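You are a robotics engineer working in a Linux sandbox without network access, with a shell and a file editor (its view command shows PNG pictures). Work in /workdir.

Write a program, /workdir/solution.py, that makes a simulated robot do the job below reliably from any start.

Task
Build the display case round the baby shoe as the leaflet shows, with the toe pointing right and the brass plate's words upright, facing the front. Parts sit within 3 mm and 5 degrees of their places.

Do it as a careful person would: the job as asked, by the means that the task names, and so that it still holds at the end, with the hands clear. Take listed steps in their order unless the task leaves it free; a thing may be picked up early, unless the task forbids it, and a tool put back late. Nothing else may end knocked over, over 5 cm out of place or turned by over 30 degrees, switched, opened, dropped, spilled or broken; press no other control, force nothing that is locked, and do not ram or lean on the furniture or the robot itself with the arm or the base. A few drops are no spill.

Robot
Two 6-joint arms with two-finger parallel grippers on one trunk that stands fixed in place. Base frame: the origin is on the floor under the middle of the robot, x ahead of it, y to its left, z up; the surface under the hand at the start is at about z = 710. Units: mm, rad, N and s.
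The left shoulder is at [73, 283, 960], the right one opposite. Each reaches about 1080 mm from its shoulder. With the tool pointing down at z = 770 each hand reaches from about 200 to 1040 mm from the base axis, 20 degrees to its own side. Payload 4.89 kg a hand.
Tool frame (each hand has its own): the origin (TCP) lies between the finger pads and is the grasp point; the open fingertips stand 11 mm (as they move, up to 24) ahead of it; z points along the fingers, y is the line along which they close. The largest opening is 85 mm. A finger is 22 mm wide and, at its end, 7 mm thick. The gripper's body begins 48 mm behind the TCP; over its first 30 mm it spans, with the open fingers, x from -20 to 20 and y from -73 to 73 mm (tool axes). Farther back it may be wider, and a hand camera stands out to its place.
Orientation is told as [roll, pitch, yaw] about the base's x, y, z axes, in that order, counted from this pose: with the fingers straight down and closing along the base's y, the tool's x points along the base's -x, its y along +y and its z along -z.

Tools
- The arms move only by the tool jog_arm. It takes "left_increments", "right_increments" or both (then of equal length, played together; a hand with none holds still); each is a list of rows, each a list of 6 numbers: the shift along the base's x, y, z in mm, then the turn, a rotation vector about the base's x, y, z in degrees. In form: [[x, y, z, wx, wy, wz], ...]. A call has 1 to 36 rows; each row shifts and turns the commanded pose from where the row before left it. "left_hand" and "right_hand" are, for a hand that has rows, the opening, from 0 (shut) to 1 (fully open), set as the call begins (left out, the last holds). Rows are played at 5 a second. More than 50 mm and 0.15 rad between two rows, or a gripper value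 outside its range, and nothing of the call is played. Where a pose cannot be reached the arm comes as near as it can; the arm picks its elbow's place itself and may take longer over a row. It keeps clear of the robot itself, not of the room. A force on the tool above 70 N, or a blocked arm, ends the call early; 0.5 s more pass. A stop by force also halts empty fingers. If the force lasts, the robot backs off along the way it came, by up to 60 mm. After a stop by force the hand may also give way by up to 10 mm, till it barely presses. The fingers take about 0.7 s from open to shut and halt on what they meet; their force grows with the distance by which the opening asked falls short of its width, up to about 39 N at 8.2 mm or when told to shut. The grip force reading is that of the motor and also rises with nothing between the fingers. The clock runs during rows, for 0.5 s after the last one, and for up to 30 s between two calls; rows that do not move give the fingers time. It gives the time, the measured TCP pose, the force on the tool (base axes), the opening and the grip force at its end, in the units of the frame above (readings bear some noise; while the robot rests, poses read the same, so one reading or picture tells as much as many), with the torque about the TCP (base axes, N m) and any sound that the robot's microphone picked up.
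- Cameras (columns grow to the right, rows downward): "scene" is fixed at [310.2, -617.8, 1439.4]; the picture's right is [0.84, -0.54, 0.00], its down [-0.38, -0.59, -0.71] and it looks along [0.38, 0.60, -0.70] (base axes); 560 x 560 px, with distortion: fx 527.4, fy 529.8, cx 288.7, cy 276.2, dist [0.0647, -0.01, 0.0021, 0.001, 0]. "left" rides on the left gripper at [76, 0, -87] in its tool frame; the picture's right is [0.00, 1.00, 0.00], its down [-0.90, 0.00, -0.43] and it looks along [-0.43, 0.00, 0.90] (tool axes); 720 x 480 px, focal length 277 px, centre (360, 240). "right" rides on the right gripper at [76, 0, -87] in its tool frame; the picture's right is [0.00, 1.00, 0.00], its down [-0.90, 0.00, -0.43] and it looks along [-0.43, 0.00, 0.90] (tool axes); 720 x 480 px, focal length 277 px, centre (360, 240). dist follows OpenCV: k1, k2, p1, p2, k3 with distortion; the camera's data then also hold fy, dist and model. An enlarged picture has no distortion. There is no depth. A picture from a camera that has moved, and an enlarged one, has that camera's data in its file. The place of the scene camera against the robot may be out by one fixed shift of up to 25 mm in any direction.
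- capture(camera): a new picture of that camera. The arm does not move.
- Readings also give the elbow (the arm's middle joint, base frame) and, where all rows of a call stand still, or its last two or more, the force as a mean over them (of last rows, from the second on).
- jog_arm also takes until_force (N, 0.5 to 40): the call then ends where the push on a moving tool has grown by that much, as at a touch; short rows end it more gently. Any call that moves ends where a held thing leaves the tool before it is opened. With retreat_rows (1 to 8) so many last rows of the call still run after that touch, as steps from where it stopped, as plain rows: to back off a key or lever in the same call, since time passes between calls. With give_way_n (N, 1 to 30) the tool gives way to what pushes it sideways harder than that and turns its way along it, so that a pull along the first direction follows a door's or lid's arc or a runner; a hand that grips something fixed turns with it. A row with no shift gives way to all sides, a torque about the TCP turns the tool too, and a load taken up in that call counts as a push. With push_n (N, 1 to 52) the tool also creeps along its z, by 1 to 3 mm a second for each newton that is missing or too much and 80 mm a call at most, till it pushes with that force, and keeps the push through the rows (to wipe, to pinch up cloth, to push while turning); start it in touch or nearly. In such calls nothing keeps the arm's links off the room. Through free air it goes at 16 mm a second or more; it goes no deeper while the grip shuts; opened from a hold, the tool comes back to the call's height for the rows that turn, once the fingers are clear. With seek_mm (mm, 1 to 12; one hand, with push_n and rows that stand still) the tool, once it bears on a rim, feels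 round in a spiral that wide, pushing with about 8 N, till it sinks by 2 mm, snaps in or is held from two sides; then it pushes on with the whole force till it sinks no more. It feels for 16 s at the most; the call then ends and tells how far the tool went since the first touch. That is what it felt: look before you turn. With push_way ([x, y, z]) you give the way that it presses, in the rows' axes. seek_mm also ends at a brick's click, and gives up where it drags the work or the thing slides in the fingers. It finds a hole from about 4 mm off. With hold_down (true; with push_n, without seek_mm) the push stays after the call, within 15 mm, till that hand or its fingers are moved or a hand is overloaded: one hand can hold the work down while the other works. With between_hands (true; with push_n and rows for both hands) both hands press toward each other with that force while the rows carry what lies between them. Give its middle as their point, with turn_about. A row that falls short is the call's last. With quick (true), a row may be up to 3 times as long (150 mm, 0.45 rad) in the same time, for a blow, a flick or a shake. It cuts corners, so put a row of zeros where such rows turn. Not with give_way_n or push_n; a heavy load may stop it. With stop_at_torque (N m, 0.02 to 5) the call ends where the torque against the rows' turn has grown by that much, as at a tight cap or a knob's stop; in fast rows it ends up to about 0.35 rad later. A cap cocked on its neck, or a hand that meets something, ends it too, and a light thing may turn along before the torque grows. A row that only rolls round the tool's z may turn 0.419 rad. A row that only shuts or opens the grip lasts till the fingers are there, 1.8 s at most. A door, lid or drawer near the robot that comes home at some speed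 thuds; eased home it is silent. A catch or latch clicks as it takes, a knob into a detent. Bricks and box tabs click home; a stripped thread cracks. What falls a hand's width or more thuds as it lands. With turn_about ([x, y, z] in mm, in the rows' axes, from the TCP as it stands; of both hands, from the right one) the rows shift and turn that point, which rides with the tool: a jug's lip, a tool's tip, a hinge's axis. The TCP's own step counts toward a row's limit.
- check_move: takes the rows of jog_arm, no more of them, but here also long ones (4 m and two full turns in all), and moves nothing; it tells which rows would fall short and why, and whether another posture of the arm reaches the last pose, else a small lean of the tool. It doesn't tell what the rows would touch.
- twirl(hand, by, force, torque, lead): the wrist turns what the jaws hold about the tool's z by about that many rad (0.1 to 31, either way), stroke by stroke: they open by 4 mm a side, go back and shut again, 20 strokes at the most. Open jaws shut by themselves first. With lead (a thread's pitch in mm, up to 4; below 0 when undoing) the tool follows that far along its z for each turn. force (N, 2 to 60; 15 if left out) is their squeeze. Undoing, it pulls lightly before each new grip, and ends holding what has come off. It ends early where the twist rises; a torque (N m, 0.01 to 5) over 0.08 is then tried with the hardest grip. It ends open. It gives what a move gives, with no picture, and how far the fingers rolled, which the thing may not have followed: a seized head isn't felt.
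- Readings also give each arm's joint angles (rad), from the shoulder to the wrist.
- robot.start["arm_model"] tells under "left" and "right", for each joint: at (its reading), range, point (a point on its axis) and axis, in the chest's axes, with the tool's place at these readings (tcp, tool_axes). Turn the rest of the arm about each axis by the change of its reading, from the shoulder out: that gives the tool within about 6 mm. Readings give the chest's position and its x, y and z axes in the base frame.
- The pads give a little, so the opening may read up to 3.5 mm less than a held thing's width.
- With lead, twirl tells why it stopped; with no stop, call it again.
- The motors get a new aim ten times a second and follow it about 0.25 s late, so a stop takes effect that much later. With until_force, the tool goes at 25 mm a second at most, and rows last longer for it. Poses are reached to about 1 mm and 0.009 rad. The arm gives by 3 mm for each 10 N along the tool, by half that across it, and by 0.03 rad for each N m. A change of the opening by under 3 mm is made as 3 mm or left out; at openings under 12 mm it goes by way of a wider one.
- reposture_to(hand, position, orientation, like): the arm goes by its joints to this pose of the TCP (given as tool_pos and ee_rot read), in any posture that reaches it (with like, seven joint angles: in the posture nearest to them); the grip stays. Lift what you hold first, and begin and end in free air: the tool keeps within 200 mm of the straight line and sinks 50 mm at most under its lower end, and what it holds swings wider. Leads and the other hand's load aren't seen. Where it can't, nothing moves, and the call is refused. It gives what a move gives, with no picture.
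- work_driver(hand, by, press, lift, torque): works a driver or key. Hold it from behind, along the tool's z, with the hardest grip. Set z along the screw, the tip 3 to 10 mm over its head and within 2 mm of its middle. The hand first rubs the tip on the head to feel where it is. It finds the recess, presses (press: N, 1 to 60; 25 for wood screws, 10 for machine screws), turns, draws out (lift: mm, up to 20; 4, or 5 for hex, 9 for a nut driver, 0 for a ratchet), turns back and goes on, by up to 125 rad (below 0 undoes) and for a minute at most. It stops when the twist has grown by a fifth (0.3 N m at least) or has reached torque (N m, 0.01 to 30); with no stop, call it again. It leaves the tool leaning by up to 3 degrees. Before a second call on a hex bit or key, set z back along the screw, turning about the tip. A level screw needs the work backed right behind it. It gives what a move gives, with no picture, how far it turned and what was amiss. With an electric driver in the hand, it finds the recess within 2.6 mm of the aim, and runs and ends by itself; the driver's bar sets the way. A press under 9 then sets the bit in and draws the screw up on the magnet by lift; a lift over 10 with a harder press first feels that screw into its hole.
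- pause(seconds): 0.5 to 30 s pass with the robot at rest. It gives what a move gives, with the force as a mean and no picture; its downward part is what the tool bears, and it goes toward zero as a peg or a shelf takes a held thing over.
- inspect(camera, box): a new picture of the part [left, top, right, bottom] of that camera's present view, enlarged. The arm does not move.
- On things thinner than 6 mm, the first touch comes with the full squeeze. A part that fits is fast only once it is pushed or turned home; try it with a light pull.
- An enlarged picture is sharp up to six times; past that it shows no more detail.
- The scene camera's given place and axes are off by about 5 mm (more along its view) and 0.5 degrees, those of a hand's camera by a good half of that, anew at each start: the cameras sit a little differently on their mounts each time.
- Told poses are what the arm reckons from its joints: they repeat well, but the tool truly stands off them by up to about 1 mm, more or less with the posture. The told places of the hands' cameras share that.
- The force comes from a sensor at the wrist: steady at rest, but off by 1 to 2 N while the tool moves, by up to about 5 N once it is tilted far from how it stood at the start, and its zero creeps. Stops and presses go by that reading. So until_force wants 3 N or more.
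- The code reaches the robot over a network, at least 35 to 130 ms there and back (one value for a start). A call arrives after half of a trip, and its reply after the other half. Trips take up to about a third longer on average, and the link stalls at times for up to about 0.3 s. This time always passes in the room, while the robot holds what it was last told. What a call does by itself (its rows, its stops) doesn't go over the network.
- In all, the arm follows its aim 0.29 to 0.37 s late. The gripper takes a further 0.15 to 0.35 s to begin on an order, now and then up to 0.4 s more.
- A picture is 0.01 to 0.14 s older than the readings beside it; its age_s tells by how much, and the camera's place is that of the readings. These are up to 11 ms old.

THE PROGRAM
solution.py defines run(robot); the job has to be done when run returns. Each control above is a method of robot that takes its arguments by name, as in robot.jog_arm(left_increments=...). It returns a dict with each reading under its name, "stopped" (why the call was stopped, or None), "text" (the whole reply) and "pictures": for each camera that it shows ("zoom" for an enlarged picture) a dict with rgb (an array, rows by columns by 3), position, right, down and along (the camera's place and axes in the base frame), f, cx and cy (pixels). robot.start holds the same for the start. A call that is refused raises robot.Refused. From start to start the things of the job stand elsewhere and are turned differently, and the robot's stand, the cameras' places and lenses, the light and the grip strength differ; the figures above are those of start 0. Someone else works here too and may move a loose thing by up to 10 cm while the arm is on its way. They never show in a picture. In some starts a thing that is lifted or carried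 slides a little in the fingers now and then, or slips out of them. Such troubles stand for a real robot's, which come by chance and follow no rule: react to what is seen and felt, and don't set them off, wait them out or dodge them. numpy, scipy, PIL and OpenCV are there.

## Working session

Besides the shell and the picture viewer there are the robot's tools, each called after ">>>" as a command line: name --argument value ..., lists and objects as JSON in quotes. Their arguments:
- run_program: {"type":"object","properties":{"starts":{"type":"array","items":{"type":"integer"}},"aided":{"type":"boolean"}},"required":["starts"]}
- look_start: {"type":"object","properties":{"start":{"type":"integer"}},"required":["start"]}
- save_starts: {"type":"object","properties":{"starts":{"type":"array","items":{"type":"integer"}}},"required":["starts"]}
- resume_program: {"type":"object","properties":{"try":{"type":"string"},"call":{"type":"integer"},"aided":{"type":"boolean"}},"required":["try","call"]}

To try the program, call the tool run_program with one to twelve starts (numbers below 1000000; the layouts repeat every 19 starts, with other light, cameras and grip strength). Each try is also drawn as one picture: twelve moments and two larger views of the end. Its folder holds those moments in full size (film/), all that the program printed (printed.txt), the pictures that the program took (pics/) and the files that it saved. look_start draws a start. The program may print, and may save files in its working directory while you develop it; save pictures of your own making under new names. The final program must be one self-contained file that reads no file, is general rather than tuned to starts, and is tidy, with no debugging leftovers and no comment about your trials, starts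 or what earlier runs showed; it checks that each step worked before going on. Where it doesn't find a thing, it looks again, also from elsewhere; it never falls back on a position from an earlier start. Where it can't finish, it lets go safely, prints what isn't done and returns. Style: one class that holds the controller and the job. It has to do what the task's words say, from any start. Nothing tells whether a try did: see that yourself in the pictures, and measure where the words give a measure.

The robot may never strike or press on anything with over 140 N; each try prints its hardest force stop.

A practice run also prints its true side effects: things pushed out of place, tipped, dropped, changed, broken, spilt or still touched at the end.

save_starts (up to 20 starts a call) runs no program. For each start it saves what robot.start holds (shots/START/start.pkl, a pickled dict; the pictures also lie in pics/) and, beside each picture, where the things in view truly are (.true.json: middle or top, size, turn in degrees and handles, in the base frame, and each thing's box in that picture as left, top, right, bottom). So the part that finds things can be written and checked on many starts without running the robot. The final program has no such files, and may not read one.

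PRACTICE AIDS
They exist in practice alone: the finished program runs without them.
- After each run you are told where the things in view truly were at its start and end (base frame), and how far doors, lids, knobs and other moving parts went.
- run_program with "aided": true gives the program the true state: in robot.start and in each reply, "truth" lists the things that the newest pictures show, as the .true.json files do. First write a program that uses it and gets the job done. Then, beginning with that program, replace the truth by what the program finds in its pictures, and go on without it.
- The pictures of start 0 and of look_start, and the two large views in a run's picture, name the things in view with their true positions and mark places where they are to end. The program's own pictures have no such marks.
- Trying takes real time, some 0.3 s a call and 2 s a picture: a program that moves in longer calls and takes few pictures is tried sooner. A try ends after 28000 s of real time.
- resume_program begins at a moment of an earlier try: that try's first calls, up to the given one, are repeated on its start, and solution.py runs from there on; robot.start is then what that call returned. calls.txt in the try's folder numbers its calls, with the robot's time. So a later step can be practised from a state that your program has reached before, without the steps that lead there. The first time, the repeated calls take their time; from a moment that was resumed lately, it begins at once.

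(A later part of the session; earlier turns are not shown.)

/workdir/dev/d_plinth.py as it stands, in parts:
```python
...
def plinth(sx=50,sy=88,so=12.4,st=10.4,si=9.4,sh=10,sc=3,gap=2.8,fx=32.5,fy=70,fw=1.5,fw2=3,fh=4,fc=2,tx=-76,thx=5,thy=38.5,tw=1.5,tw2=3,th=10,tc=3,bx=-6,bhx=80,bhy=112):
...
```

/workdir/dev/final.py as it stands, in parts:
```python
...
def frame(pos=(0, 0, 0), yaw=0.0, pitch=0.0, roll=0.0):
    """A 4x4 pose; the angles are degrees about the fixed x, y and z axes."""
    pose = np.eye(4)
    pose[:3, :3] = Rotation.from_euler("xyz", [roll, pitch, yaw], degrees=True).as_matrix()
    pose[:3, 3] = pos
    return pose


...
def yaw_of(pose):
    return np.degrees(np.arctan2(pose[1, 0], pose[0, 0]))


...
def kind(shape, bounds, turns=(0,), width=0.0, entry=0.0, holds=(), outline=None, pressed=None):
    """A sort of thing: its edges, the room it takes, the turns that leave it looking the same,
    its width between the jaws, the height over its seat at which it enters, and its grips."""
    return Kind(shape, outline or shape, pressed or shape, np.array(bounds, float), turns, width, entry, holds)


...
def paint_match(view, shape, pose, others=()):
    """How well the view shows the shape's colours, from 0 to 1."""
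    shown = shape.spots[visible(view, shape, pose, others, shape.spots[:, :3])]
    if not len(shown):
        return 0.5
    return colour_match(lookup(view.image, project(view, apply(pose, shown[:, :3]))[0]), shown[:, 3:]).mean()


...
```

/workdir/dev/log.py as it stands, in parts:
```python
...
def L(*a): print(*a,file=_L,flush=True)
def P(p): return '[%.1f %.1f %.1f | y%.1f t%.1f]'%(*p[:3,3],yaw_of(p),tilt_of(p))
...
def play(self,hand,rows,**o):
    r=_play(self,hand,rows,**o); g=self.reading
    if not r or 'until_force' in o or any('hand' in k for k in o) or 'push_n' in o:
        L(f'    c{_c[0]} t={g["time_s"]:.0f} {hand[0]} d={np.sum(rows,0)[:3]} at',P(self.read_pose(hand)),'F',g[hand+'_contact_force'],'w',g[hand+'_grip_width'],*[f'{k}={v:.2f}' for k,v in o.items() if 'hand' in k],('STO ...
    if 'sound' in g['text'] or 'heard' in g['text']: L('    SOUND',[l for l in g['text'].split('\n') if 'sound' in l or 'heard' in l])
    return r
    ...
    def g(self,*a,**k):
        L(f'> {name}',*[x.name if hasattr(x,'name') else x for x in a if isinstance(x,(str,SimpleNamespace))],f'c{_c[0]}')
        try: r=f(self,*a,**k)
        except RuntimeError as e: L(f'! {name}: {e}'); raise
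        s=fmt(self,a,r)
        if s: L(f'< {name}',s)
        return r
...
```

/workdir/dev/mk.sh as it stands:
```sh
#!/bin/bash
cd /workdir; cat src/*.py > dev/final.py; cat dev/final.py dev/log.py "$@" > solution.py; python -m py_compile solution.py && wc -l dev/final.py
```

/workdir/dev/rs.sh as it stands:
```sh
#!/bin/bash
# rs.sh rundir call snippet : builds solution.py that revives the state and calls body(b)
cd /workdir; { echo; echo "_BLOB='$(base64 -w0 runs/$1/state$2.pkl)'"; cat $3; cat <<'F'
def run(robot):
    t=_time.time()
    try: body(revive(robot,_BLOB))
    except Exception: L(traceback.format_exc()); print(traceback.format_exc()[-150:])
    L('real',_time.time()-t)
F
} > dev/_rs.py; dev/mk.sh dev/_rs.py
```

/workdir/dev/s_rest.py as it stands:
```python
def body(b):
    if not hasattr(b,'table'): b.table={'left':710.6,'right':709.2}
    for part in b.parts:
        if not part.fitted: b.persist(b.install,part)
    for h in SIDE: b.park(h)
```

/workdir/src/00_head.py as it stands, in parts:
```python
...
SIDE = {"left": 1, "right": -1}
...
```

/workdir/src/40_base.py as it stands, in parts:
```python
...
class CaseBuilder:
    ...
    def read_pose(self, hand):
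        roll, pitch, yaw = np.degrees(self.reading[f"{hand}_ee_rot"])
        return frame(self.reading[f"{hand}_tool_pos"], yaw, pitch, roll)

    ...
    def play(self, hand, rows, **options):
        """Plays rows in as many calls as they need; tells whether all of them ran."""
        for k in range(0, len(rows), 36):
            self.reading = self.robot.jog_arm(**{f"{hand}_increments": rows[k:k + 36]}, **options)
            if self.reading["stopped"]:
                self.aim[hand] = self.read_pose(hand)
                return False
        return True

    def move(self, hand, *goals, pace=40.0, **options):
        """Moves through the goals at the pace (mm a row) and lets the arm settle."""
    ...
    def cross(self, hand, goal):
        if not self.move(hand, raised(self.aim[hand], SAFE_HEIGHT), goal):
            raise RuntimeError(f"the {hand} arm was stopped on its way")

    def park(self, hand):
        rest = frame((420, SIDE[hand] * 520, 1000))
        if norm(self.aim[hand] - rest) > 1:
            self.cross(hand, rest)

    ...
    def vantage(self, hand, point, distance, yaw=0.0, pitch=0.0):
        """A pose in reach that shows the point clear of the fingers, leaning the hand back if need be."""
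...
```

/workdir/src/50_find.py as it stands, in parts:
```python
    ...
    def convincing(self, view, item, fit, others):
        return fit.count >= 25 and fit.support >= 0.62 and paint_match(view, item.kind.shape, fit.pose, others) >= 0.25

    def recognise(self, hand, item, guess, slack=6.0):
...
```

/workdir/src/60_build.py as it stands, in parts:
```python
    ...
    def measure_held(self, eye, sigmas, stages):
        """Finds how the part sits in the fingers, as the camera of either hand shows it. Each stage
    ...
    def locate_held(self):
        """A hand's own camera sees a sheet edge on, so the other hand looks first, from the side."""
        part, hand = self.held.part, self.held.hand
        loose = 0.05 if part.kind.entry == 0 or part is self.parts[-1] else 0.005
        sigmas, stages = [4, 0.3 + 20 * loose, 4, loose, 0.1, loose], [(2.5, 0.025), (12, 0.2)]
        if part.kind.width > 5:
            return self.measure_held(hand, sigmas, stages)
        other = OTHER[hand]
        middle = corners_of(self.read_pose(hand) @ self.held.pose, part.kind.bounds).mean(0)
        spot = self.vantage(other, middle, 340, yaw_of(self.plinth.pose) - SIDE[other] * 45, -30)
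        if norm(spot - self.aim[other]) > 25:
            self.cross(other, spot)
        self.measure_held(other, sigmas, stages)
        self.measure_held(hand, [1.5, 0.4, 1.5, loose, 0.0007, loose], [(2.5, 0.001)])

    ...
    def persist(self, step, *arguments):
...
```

View /workdir/dev/a.png

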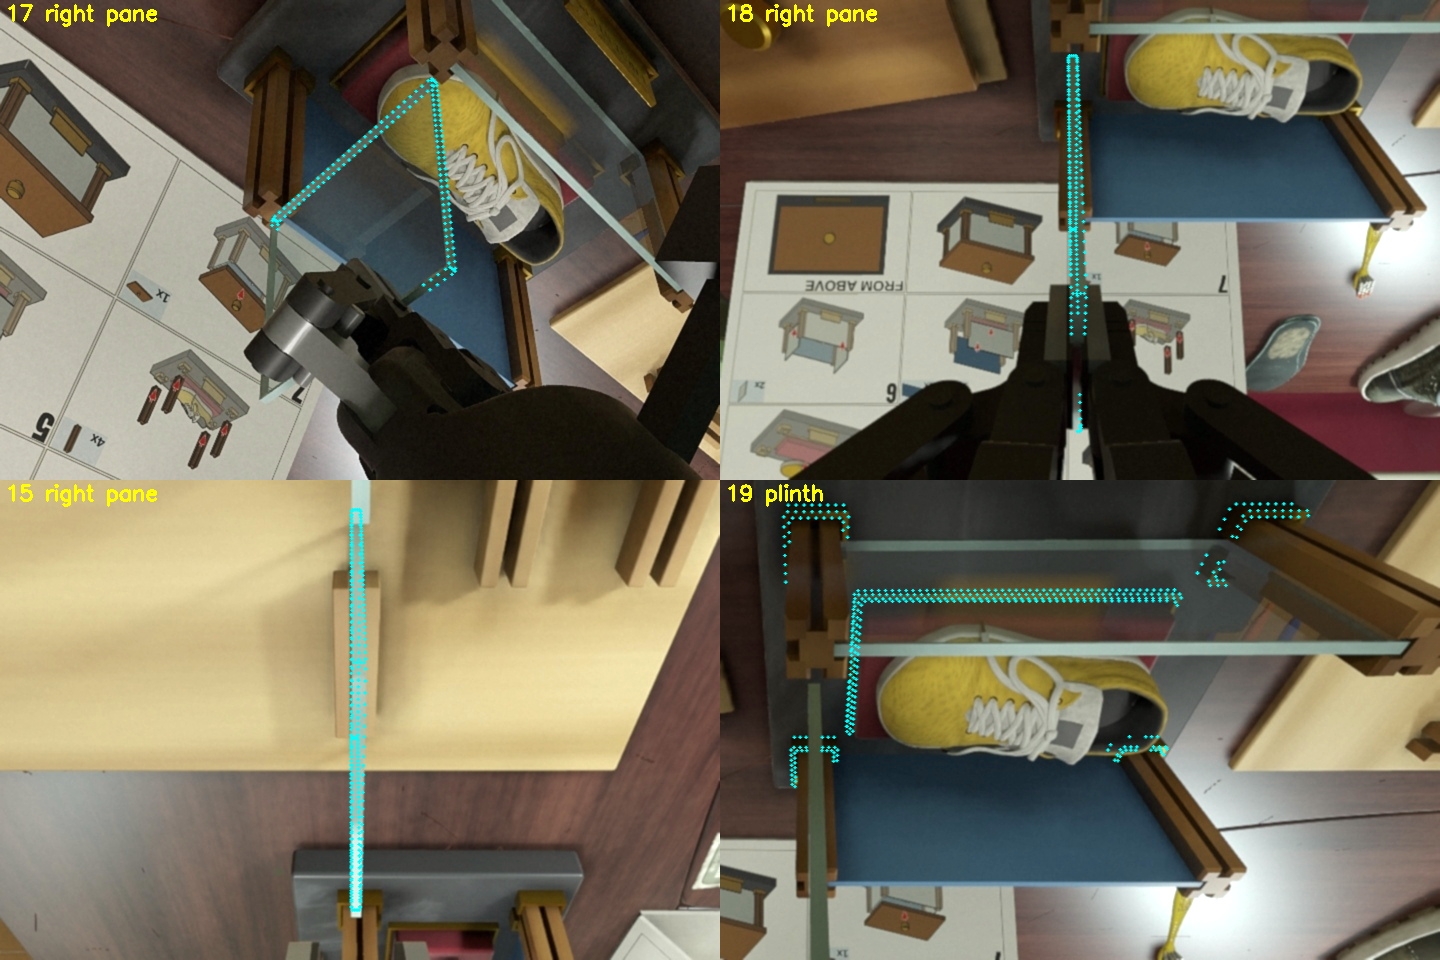

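View /workdir/runs/014_start0/film.png

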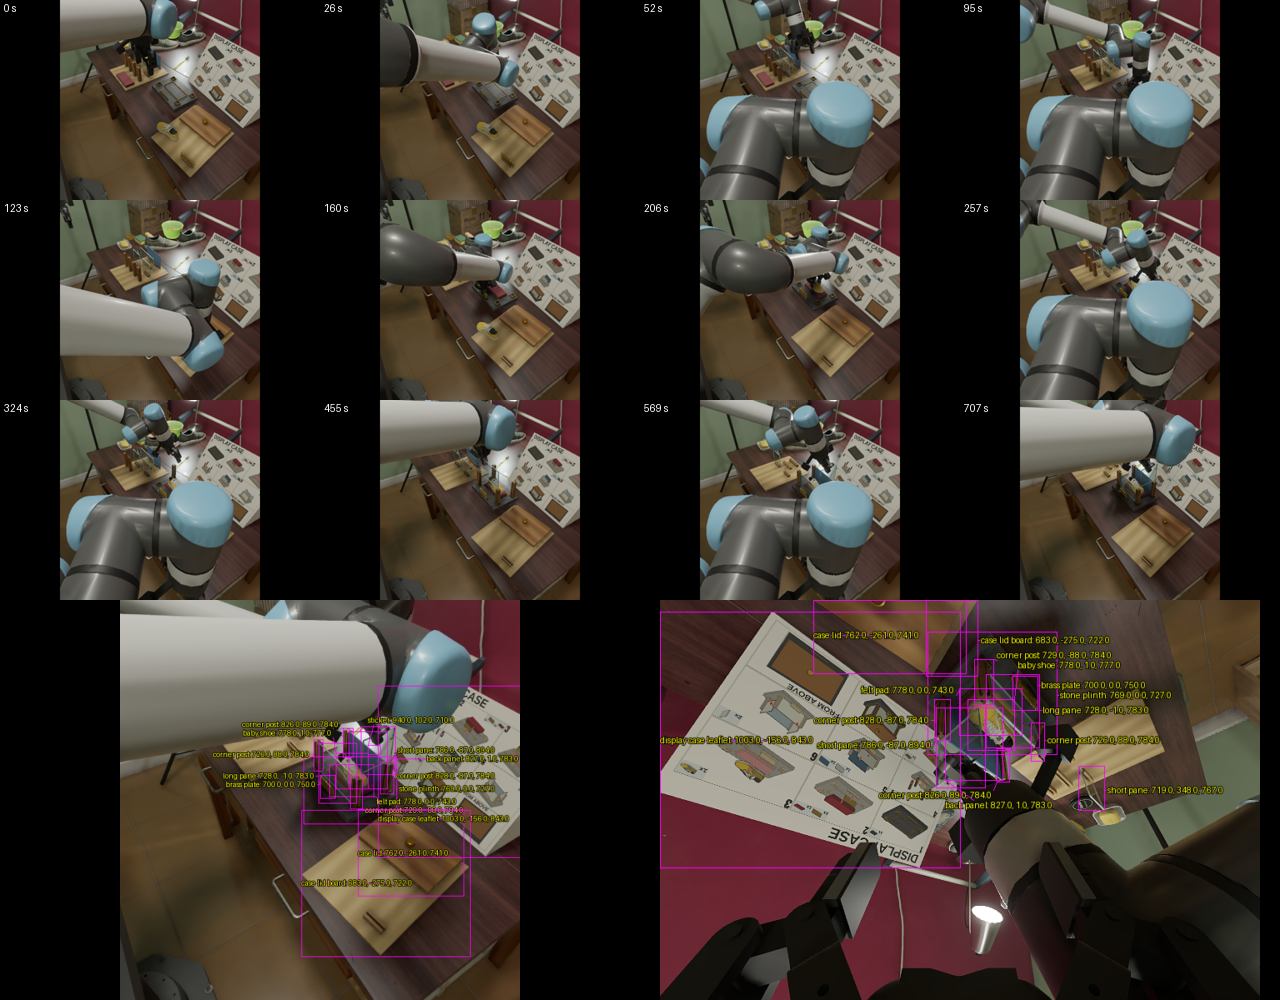

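```bash
cd /workdir && python - <<'E'
p='src/60_build.py'; s=open(p).read()
s=s.replace("""        spot = self.vantage(other, middle, 340, yaw_of(self.plinth.pose) - SIDE[other] * 45, -30)
        if norm(spot - self.aim[other]) > 25:
            self.cross(other, spot)
        self.measure_held(other, sigmas, stages)
""","""        self.cross(other, self.vantage(other, middle, 390, yaw_of(self.plinth.pose) - SIDE[other] * 55, -50))
        self.measure_held(other, sigmas, stages)
        self.park(other)
""")
open(p,'w').write(s)
p='src/40_base.py'; s=open(p).read()
s=s.replace("""            if self.reading["stopped"]:
""","""            if self.reading["stopped"] or "fell short" in self.reading["text"]:
""")
open(p,'w').write(s)
p='dev/log.py'; s=open(p).read()
s=s.replace("    if 'sound' in","""    if r and norm((self.read_pose(hand)-self.aim[hand])[:3,3])>2.5: L('    SHORT',P(self.aim[hand]),P(self.read_pose(hand)),g['text'][:500])
    if 'sound' in""")
s=s.replace(".replace('stopped in ','')[:130]",".replace('stopped in ','').split('; the commanded')[0][:130]")
open(p,'w').write(s)
E
ls runs/014_start0/state*; dev/rs.sh 014_start0 286 dev/s_rest.py; head -3 runs/014_start0/calls.txt; tail -2 runs/014_start0/calls.txt; grep -rh "short" runs/00*/printed.txt | head -5 | cut -c1-400
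```

```text
runs/014_start0/state227.pkl
runs/014_start0/state257.pkl
runs/014_start0/state286.pkl
1080 dev/final.py
1 3.0 s jog_arm
2 5.6 s jog_arm
3 7.2 s jog_arm
363 705.0 s jog_arm
364 706.5 s jog_arm
CHK left [970, 247, 810] left hand would fall short: row 1 (row 1: joint 3 at its end (1 is at the shoulder); short by 4.0 mm and 0.017 rad; no clear posture reaches the last pose from here; it does with the tool turned by [0.0, -0.262, 0.0] rad about the base axes) ['stopped', 'text', 'left hand would fall short', 'truth', 'pictures']
CHK left [980, 247, 810] left hand would fall short: row 1 (row 1: joint 3 at its end (1 is at the shoulder); short by 18.0 mm and 0.07 rad; no clear posture reaches the last pose from here; it does with the tool turned by [0.0, -0.524, 0.0] rad about the base axes) ['stopped', 'text', 'left hand would fall short', 'truth', 'pictures']
CHK left [990, 247, 810] left hand would fall short: row 1 (row 1: joint 3 at its end (1 is at the shoulder); short by 30.0 mm and 0.105 rad; no clear posture reaches the last pose from here; it does with the tool turned by [0.0, -0.524, 0.0] rad about the base axes) ['stopped', 'text', 'left hand would fall short', 'truth', 'pictures']
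CHK left [1013, 247, 810] left hand would fall short: row 1 (row 1: joint 3 at its end (1 is at the shoulder); short by 60.0 mm and 0.209 rad; no clear posture reaches the last pose from here; it does with the tool turned by [0.0, -0.524, 0.0] rad about the base axes) ['stopped', 'text', 'left hand would fall short', 'truth', 'pictures']
CHK left [1013, 247, 810] left hand would fall short: row 1 (row 1: joint 3 at its end (1 is at the shoulder); short by 26.0 mm and 0.087 rad; no clear posture reaches the last pose from here; it does with the tool turned by [0.0, -0.401, 0.332] rad about the base axes) ['stopped', 'text', 'left hand would fall short', 'truth', 'pictures']
```

```bash
cd /workdir && cat > dev/s_x.py <<'E'
def body(b):
    b.move('right',frame((850,-520,1150)))
    g=b.robot.jog_arm(right_increments=[[40,0,0,0,0,0]]*8); L(g['text'][:900]); L([k for k in g if 'left' not in k]); L(g['right_tool_pos'],g['right_ee_rot'])
    g=b.robot.jog_arm(right_increments=[[-40,0,0,0,0,0]]*2+[[0]*6]*2); L(g['text'][:600]); L(g['right_tool_pos'],g['right_ee_rot'])
    b.reading=g; b.aim['right']=b.read_pose('right')
    for part in b.parts:
        if not part.fitted: b.persist(b.install,part)
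    for h in SIDE: b.park(h)
E
dev/rs.sh 014_start0 286 dev/s_x.py
```

```text
1080 dev/final.py
```

>>> resume_program --try "014_start0" --call 286

```text
start 0: the program ran to its end; ended at 581 s after 18 calls; force stops 0; side effects: case end b is still touched; picture: runs/015_start0/film.png
truly, at the start (base frame, mm): stone plinth middle [769.0, 0.0, 727.0], turned -89.0 degrees; felt pad middle [586.0, 251.0, 727.0], turned -89.0 degrees; baby shoe middle [595.0, -200.0, 743.0], turned 103.0 degrees; corner post middle [653.0, 377.0, 768.0], turned -89.0 degrees; corner post middle [654.0, 317.0, 768.0], turned -89.0 degrees; corner post middle [655.0, 257.0, 768.0], turned -89.0 degrees; corner post middle [656.0, 197.0, 768.0], turned -89.0 degrees; back panel middle [820.0, 310.0, 767.0], turned -89.0 degrees; long pane middle [770.0, 309.0, 767.0], turned -89.0 degrees; short pane middle [719.0, 348.0, 767.0], turned -89.0 degrees; short pane middle [721.0, 228.0, 767.0], turned -89.0 degrees; case lid middle [762.0, -261.0, 741.0], turned -80.0 degrees; brass plate middle [581.0, -363.0, 734.0], turned -80.0 degrees; pane board middle [695.0, 288.0, 722.0], turned -89.0 degrees; black tin lid middle [782.0, 477.0, 727.0], turned -100.0 degrees; black polish tin middle [782.0, 477.0, 719.0], turned -100.0 degrees
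truly, at the end (base frame, mm): stone plinth middle [769.0, 0.0, 727.0], turned -89.0 degrees; felt pad middle [778.0, 0.0, 743.0], turned -89.0 degrees; baby shoe middle [778.0, 1.0, 777.0], turned -89.0 degrees; corner post middle [726.0, 88.0, 784.0], turned -88.0 degrees; corner post middle [729.0, -88.0, 784.0], turned -89.0 degrees; corner post middle [826.0, 89.0, 784.0], turned -89.0 degrees; corner post middle [828.0, -87.0, 784.0], turned -89.0 degrees; back panel middle [827.0, 1.0, 783.0], turned -90.0 degrees; long pane middle [728.0, -1.0, 783.0], turned -89.0 degrees; short pane middle [719.0, 348.0, 767.0], turned -89.0 degrees; short pane middle [778.0, -87.0, 893.0], turned 0.0 degrees; case lid middle [762.0, -261.0, 741.0], turned -80.0 degrees; brass plate middle [700.0, 0.0, 750.0], turned -89.0 degrees; display case leaflet middle [1003.0, -156.0, 843.0], turned -90.0 degrees; case lid board middle [683.0, -275.0, 722.0], turned -80.0 degrees; sticker middle [940.0, 102.0, 710.0], turned -80.0 degrees
truly, parts that move: right desk drawer slides from 0 (shut) to 260 (open) mm: 0 at the start, 0 to 0 on the way, 0 at the end; left desk drawer slides from 0 (shut) to 260 (open) mm: 0 at the start, 0 to 0 on the way, 0 at the end
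y: r=f(self,*a,**k)
           ~^^^^^^^^^^^^^
  File "solution.py", line 1053, in recover
    raise SystemError("still held")
SystemError: still held
```

```bash
cd /workdir && sed -n '1,/^Traceback/p' runs/015_start0/log.txt | cut -c1-420
```

```text
time_s: 545.0
left_tool_pos: [826.5, 34.3, 889.7]
left_ee_rot: [0.002, -0.441, -1.564]
left_contact_force: [0.0, 0.5, 1.3]
left_ft_torque: [0.06, 0.01, 0.01]
left_grip_width: 85.2
left_gripper_force: 0.0
left_joint angles: [0.188, 0.902, 0.0, 0.991, 1.984, 1.14, -1.354]
left_elbow: [386.1, 350.9, 1222.9]
right_tool_pos: [858.1, -519.3, 1150.6]
right_ee_rot: [-0.002, 0.0, -0.004]
right_contact_force: [1.0, -0.4, 0.6]
right_ft_torque: [0.07, 0.17, 0.03]
right_grip_width: 84.8
right_gripper_force: 0.1
right_joint angles: [-0.291, 0.99, 0.0, 0.049, 1.04, 1.573, -0.286]
right_elbow: [402.0, -514.8, 1192.9]
right hand out of reach, approached as far as the arm can: row 1 (row 1: joint 3 at its end (1 is at the shoulder); short by 31.0 mm and 0.0 rad)
right joints allow a turn about the tool's z of: [3.316, -2.618]
chest position: [-0.3, 0.1, 960.0]
chest axes: [[1.0, 0.0, 0.0001], [0.0, 1.0, -
['stopped', 'text', 'time_s', 'right_tool_pos', 'right_ee_rot', 'right_contact_force', 'right_ft_torque', 'right_grip_width', 'right_gripper_force', 'right_joint angles', 'right_elbow', 'right hand out of reach, approached as far as the arm can', "right joints allow a turn about the tool's z of", 'chest position', 'chest axes', 'pictures']
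[858.1, -519.3, 1150.6] [-0.002, 0.0, -0.004]
time_s: 546.8
left_tool_pos: [826.5, 34.6, 889.7]
left_ee_rot: [0.002, -0.441, -1.564]
left_contact_force: [0.0, 0.1, 1.1]
left_mean force: [0.42, 0.2, 1.18]
left_ft_torque: [0.07, 0.0, 0.01]
left_grip_width: 85.2
left_gripper_force: 0.0
left_joint angles: [0.188, 0.902, 0.0, 0.991, 1.986, 1.14, -1.354]
left_elbow: [385.9, 350.9, 1223.9]
right_tool_pos: [778.3, -519.5, 1150.1]
right_ee_rot: [-0.002, 0.0, -0.004]
right_contact_force: [0.9, -0.2, 0.4]
right_mean force: [0.95, -0.58, -0.48]
right_ft_torque: [0.05, 0.16, 0.03]
right_grip_width: 84.8
right_gripper_force: 0.1
right_joint angles: [-0
[778.3, -519.5, 1150.1] [-0.002, 0.0, -0.004]
> install right pane c289
    c292 t=555 l d=[0. 0. 0.] at [720.0 236.0 889.9 | y-88.9 t24.8] F [0.1, -0.1, 1.0] w 16.8 left_hand=0.20 
  #1 ok  right pane s=0.70 n=268 p=0.92 [720.5 231.5 718.7 | y0.8 t0.1] [ 0.63  4.76  0.43 -0.   -0.37 -0.2 ]
    c294 t=558 l d=[  0.41   5.36 -39.1 ] at [721.0 241.5 850.6 | y-89.4 t25.0] F [0.2, 0.8, 1.3] w 16.8 
  #2 ok  right pane s=0.69 n=268 p=0.89 [720.4 228.1 718.8 | y0.8 t0.1] [-0.15 -3.4   0.12 -0.    0.   -0.04]
    c296 t=560 l d=[-0.69 -3.54  0.3 ] at [720.2 238.5 850.6 | y-89.4 t25.0] F [0.2, 0.4, 1.1] w 16.8 
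    c297 t=564 l d=[  0.11  -0.54 -34.88] at [720.6 238.5 816.3 | y-89.4 t25.0] F [0.4, 0.6, 1.5] w 16.8 
    c298 t=566 l d=[0. 0. 0.] at [720.6 238.5 816.2 | y-89.4 t25.0] F [0.4, 0.6, 1.1] w 2.7 left_hand=0.00 
> line_up c301
  #3 BAD right pane s=0.83 n=216 p=0.12 [776.3 -88.0 845.0 | y90.2 t0.2] [  51.6  -316.52  126.79   -0.03   -0.15   89.49]
! line_up: it is not seen in the fingers
! install: it is not seen in the fingers
> recover c303
    c304 t=581 l d=[0. 0. 0.] at [765.9 -88.3 941.7 | y0.2 t25.1] F [-0.3, 0.8, -1.2] w 2.7 left_hand=0.00 
Traceback (most recent call last):
```

```bash
cd /workdir && python - <<'E'
p='src/40_base.py'; s=open(p).read()
s=s.replace("""            if self.reading["stopped"] or "fell short" in self.reading["text"]:
""","""            if self.reading["stopped"] or any(key.startswith(f"{hand} hand ") for key in self.reading):
""")
open(p,'w').write(s)
p='src/50_find.py'; s=open(p).read()
s=s.replace("""        return fit.count >= 25 and fit.support >= 0.62 and paint_match(view, item.kind.shape, fit.pose, others) >= 0.25
""","""        \"\"\"Whether the edges fit and, unless the thing is in the hand's shade, the colours too.\"\"\"
        shaded = self.held is not None and item is self.held.part
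        return fit.count >= 25 and fit.support >= 0.62 and (shaded or paint_match(view, item.kind.shape, fit.pose, others) >= 0.25)
""")
open(p,'w').write(s)
p='dev/log.py'; s=open(p).read()
s=s.replace("    if 'sound' in","""    for k in g:
        if k.startswith(hand+' hand '): L('    KEY',k,g[k])
    if 'sound' in""").replace("g['text'][:500])","[k for k in g if ' ' in k and 'joint' not in k and 'chest' not in k])")
open(p,'w').write(s)
E
dev/rs.sh 014_start0 286 dev/s_rest.py
```

```text
1082 dev/final.py
```

>>> resume_program --try "014_start0" --call 286

```text
start 0: the program ran to its end; ended at 1183 s after 338 calls; force stops 0; side effects: none; picture: runs/016_start0/film.png
truly, at the start (base frame, mm): stone plinth middle [769.0, 0.0, 727.0], turned -89.0 degrees; felt pad middle [586.0, 251.0, 727.0], turned -89.0 degrees; baby shoe middle [595.0, -200.0, 743.0], turned 103.0 degrees; corner post middle [653.0, 377.0, 768.0], turned -89.0 degrees; corner post middle [654.0, 317.0, 768.0], turned -89.0 degrees; corner post middle [655.0, 257.0, 768.0], turned -89.0 degrees; corner post middle [656.0, 197.0, 768.0], turned -89.0 degrees; back panel middle [820.0, 310.0, 767.0], turned -89.0 degrees; long pane middle [770.0, 309.0, 767.0], turned -89.0 degrees; short pane middle [719.0, 348.0, 767.0], turned -89.0 degrees; short pane middle [721.0, 228.0, 767.0], turned -89.0 degrees; case lid middle [762.0, -261.0, 741.0], turned -80.0 degrees; brass plate middle [581.0, -363.0, 734.0], turned -80.0 degrees; pane board middle [695.0, 288.0, 722.0], turned -89.0 degrees; black tin lid middle [782.0, 477.0, 727.0], turned -100.0 degrees; black polish tin middle [782.0, 477.0, 719.0], turned -100.0 degrees
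truly, at the end (base frame, mm): stone plinth middle [769.0, 0.0, 727.0], turned -89.0 degrees; felt pad middle [778.0, 0.0, 743.0], turned -89.0 degrees; baby shoe middle [778.0, 1.0, 777.0], turned -89.0 degrees; corner post middle [726.0, 88.0, 784.0], turned -89.0 degrees; corner post middle [728.0, -88.0, 784.0], turned -89.0 degrees; corner post middle [826.0, 89.0, 784.0], turned -89.0 degrees; corner post middle [828.0, -87.0, 784.0], turned -89.0 degrees; back panel middle [827.0, 1.0, 783.0], turned -89.0 degrees; long pane middle [727.0, 0.0, 783.0], turned -89.0 degrees; short pane middle [776.0, 89.0, 783.0], turned 1.0 degrees; short pane middle [778.0, -88.0, 783.0], turned 1.0 degrees; case lid middle [776.0, 0.0, 846.0], turned -89.0 degrees; brass plate middle [700.0, 0.0, 750.0], turned -89.0 degrees; sticker middle [940.0, 102.0, 710.0], turned -80.0 degrees; display case leaflet middle [1003.0, -156.0, 843.0], turned -90.0 degrees; case lid board middle [683.0, -275.0, 722.0], turned -80.0 degrees
truly, parts that move: left desk drawer slides from 0 (shut) to 260 (open) mm: 0 at the start, 0 to 0 on the way, 0 at the end; right desk drawer slides from 0 (shut) to 260 (open) mm: 0 at the start, 0 to 0 on the way, 0 at the end
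             ~~~~~~~~~^^^^^^^^^^^^^^^^
  File "solution.py", line 1070, in persist
    raise RuntimeError(reason)
RuntimeError: it sits off its place
```

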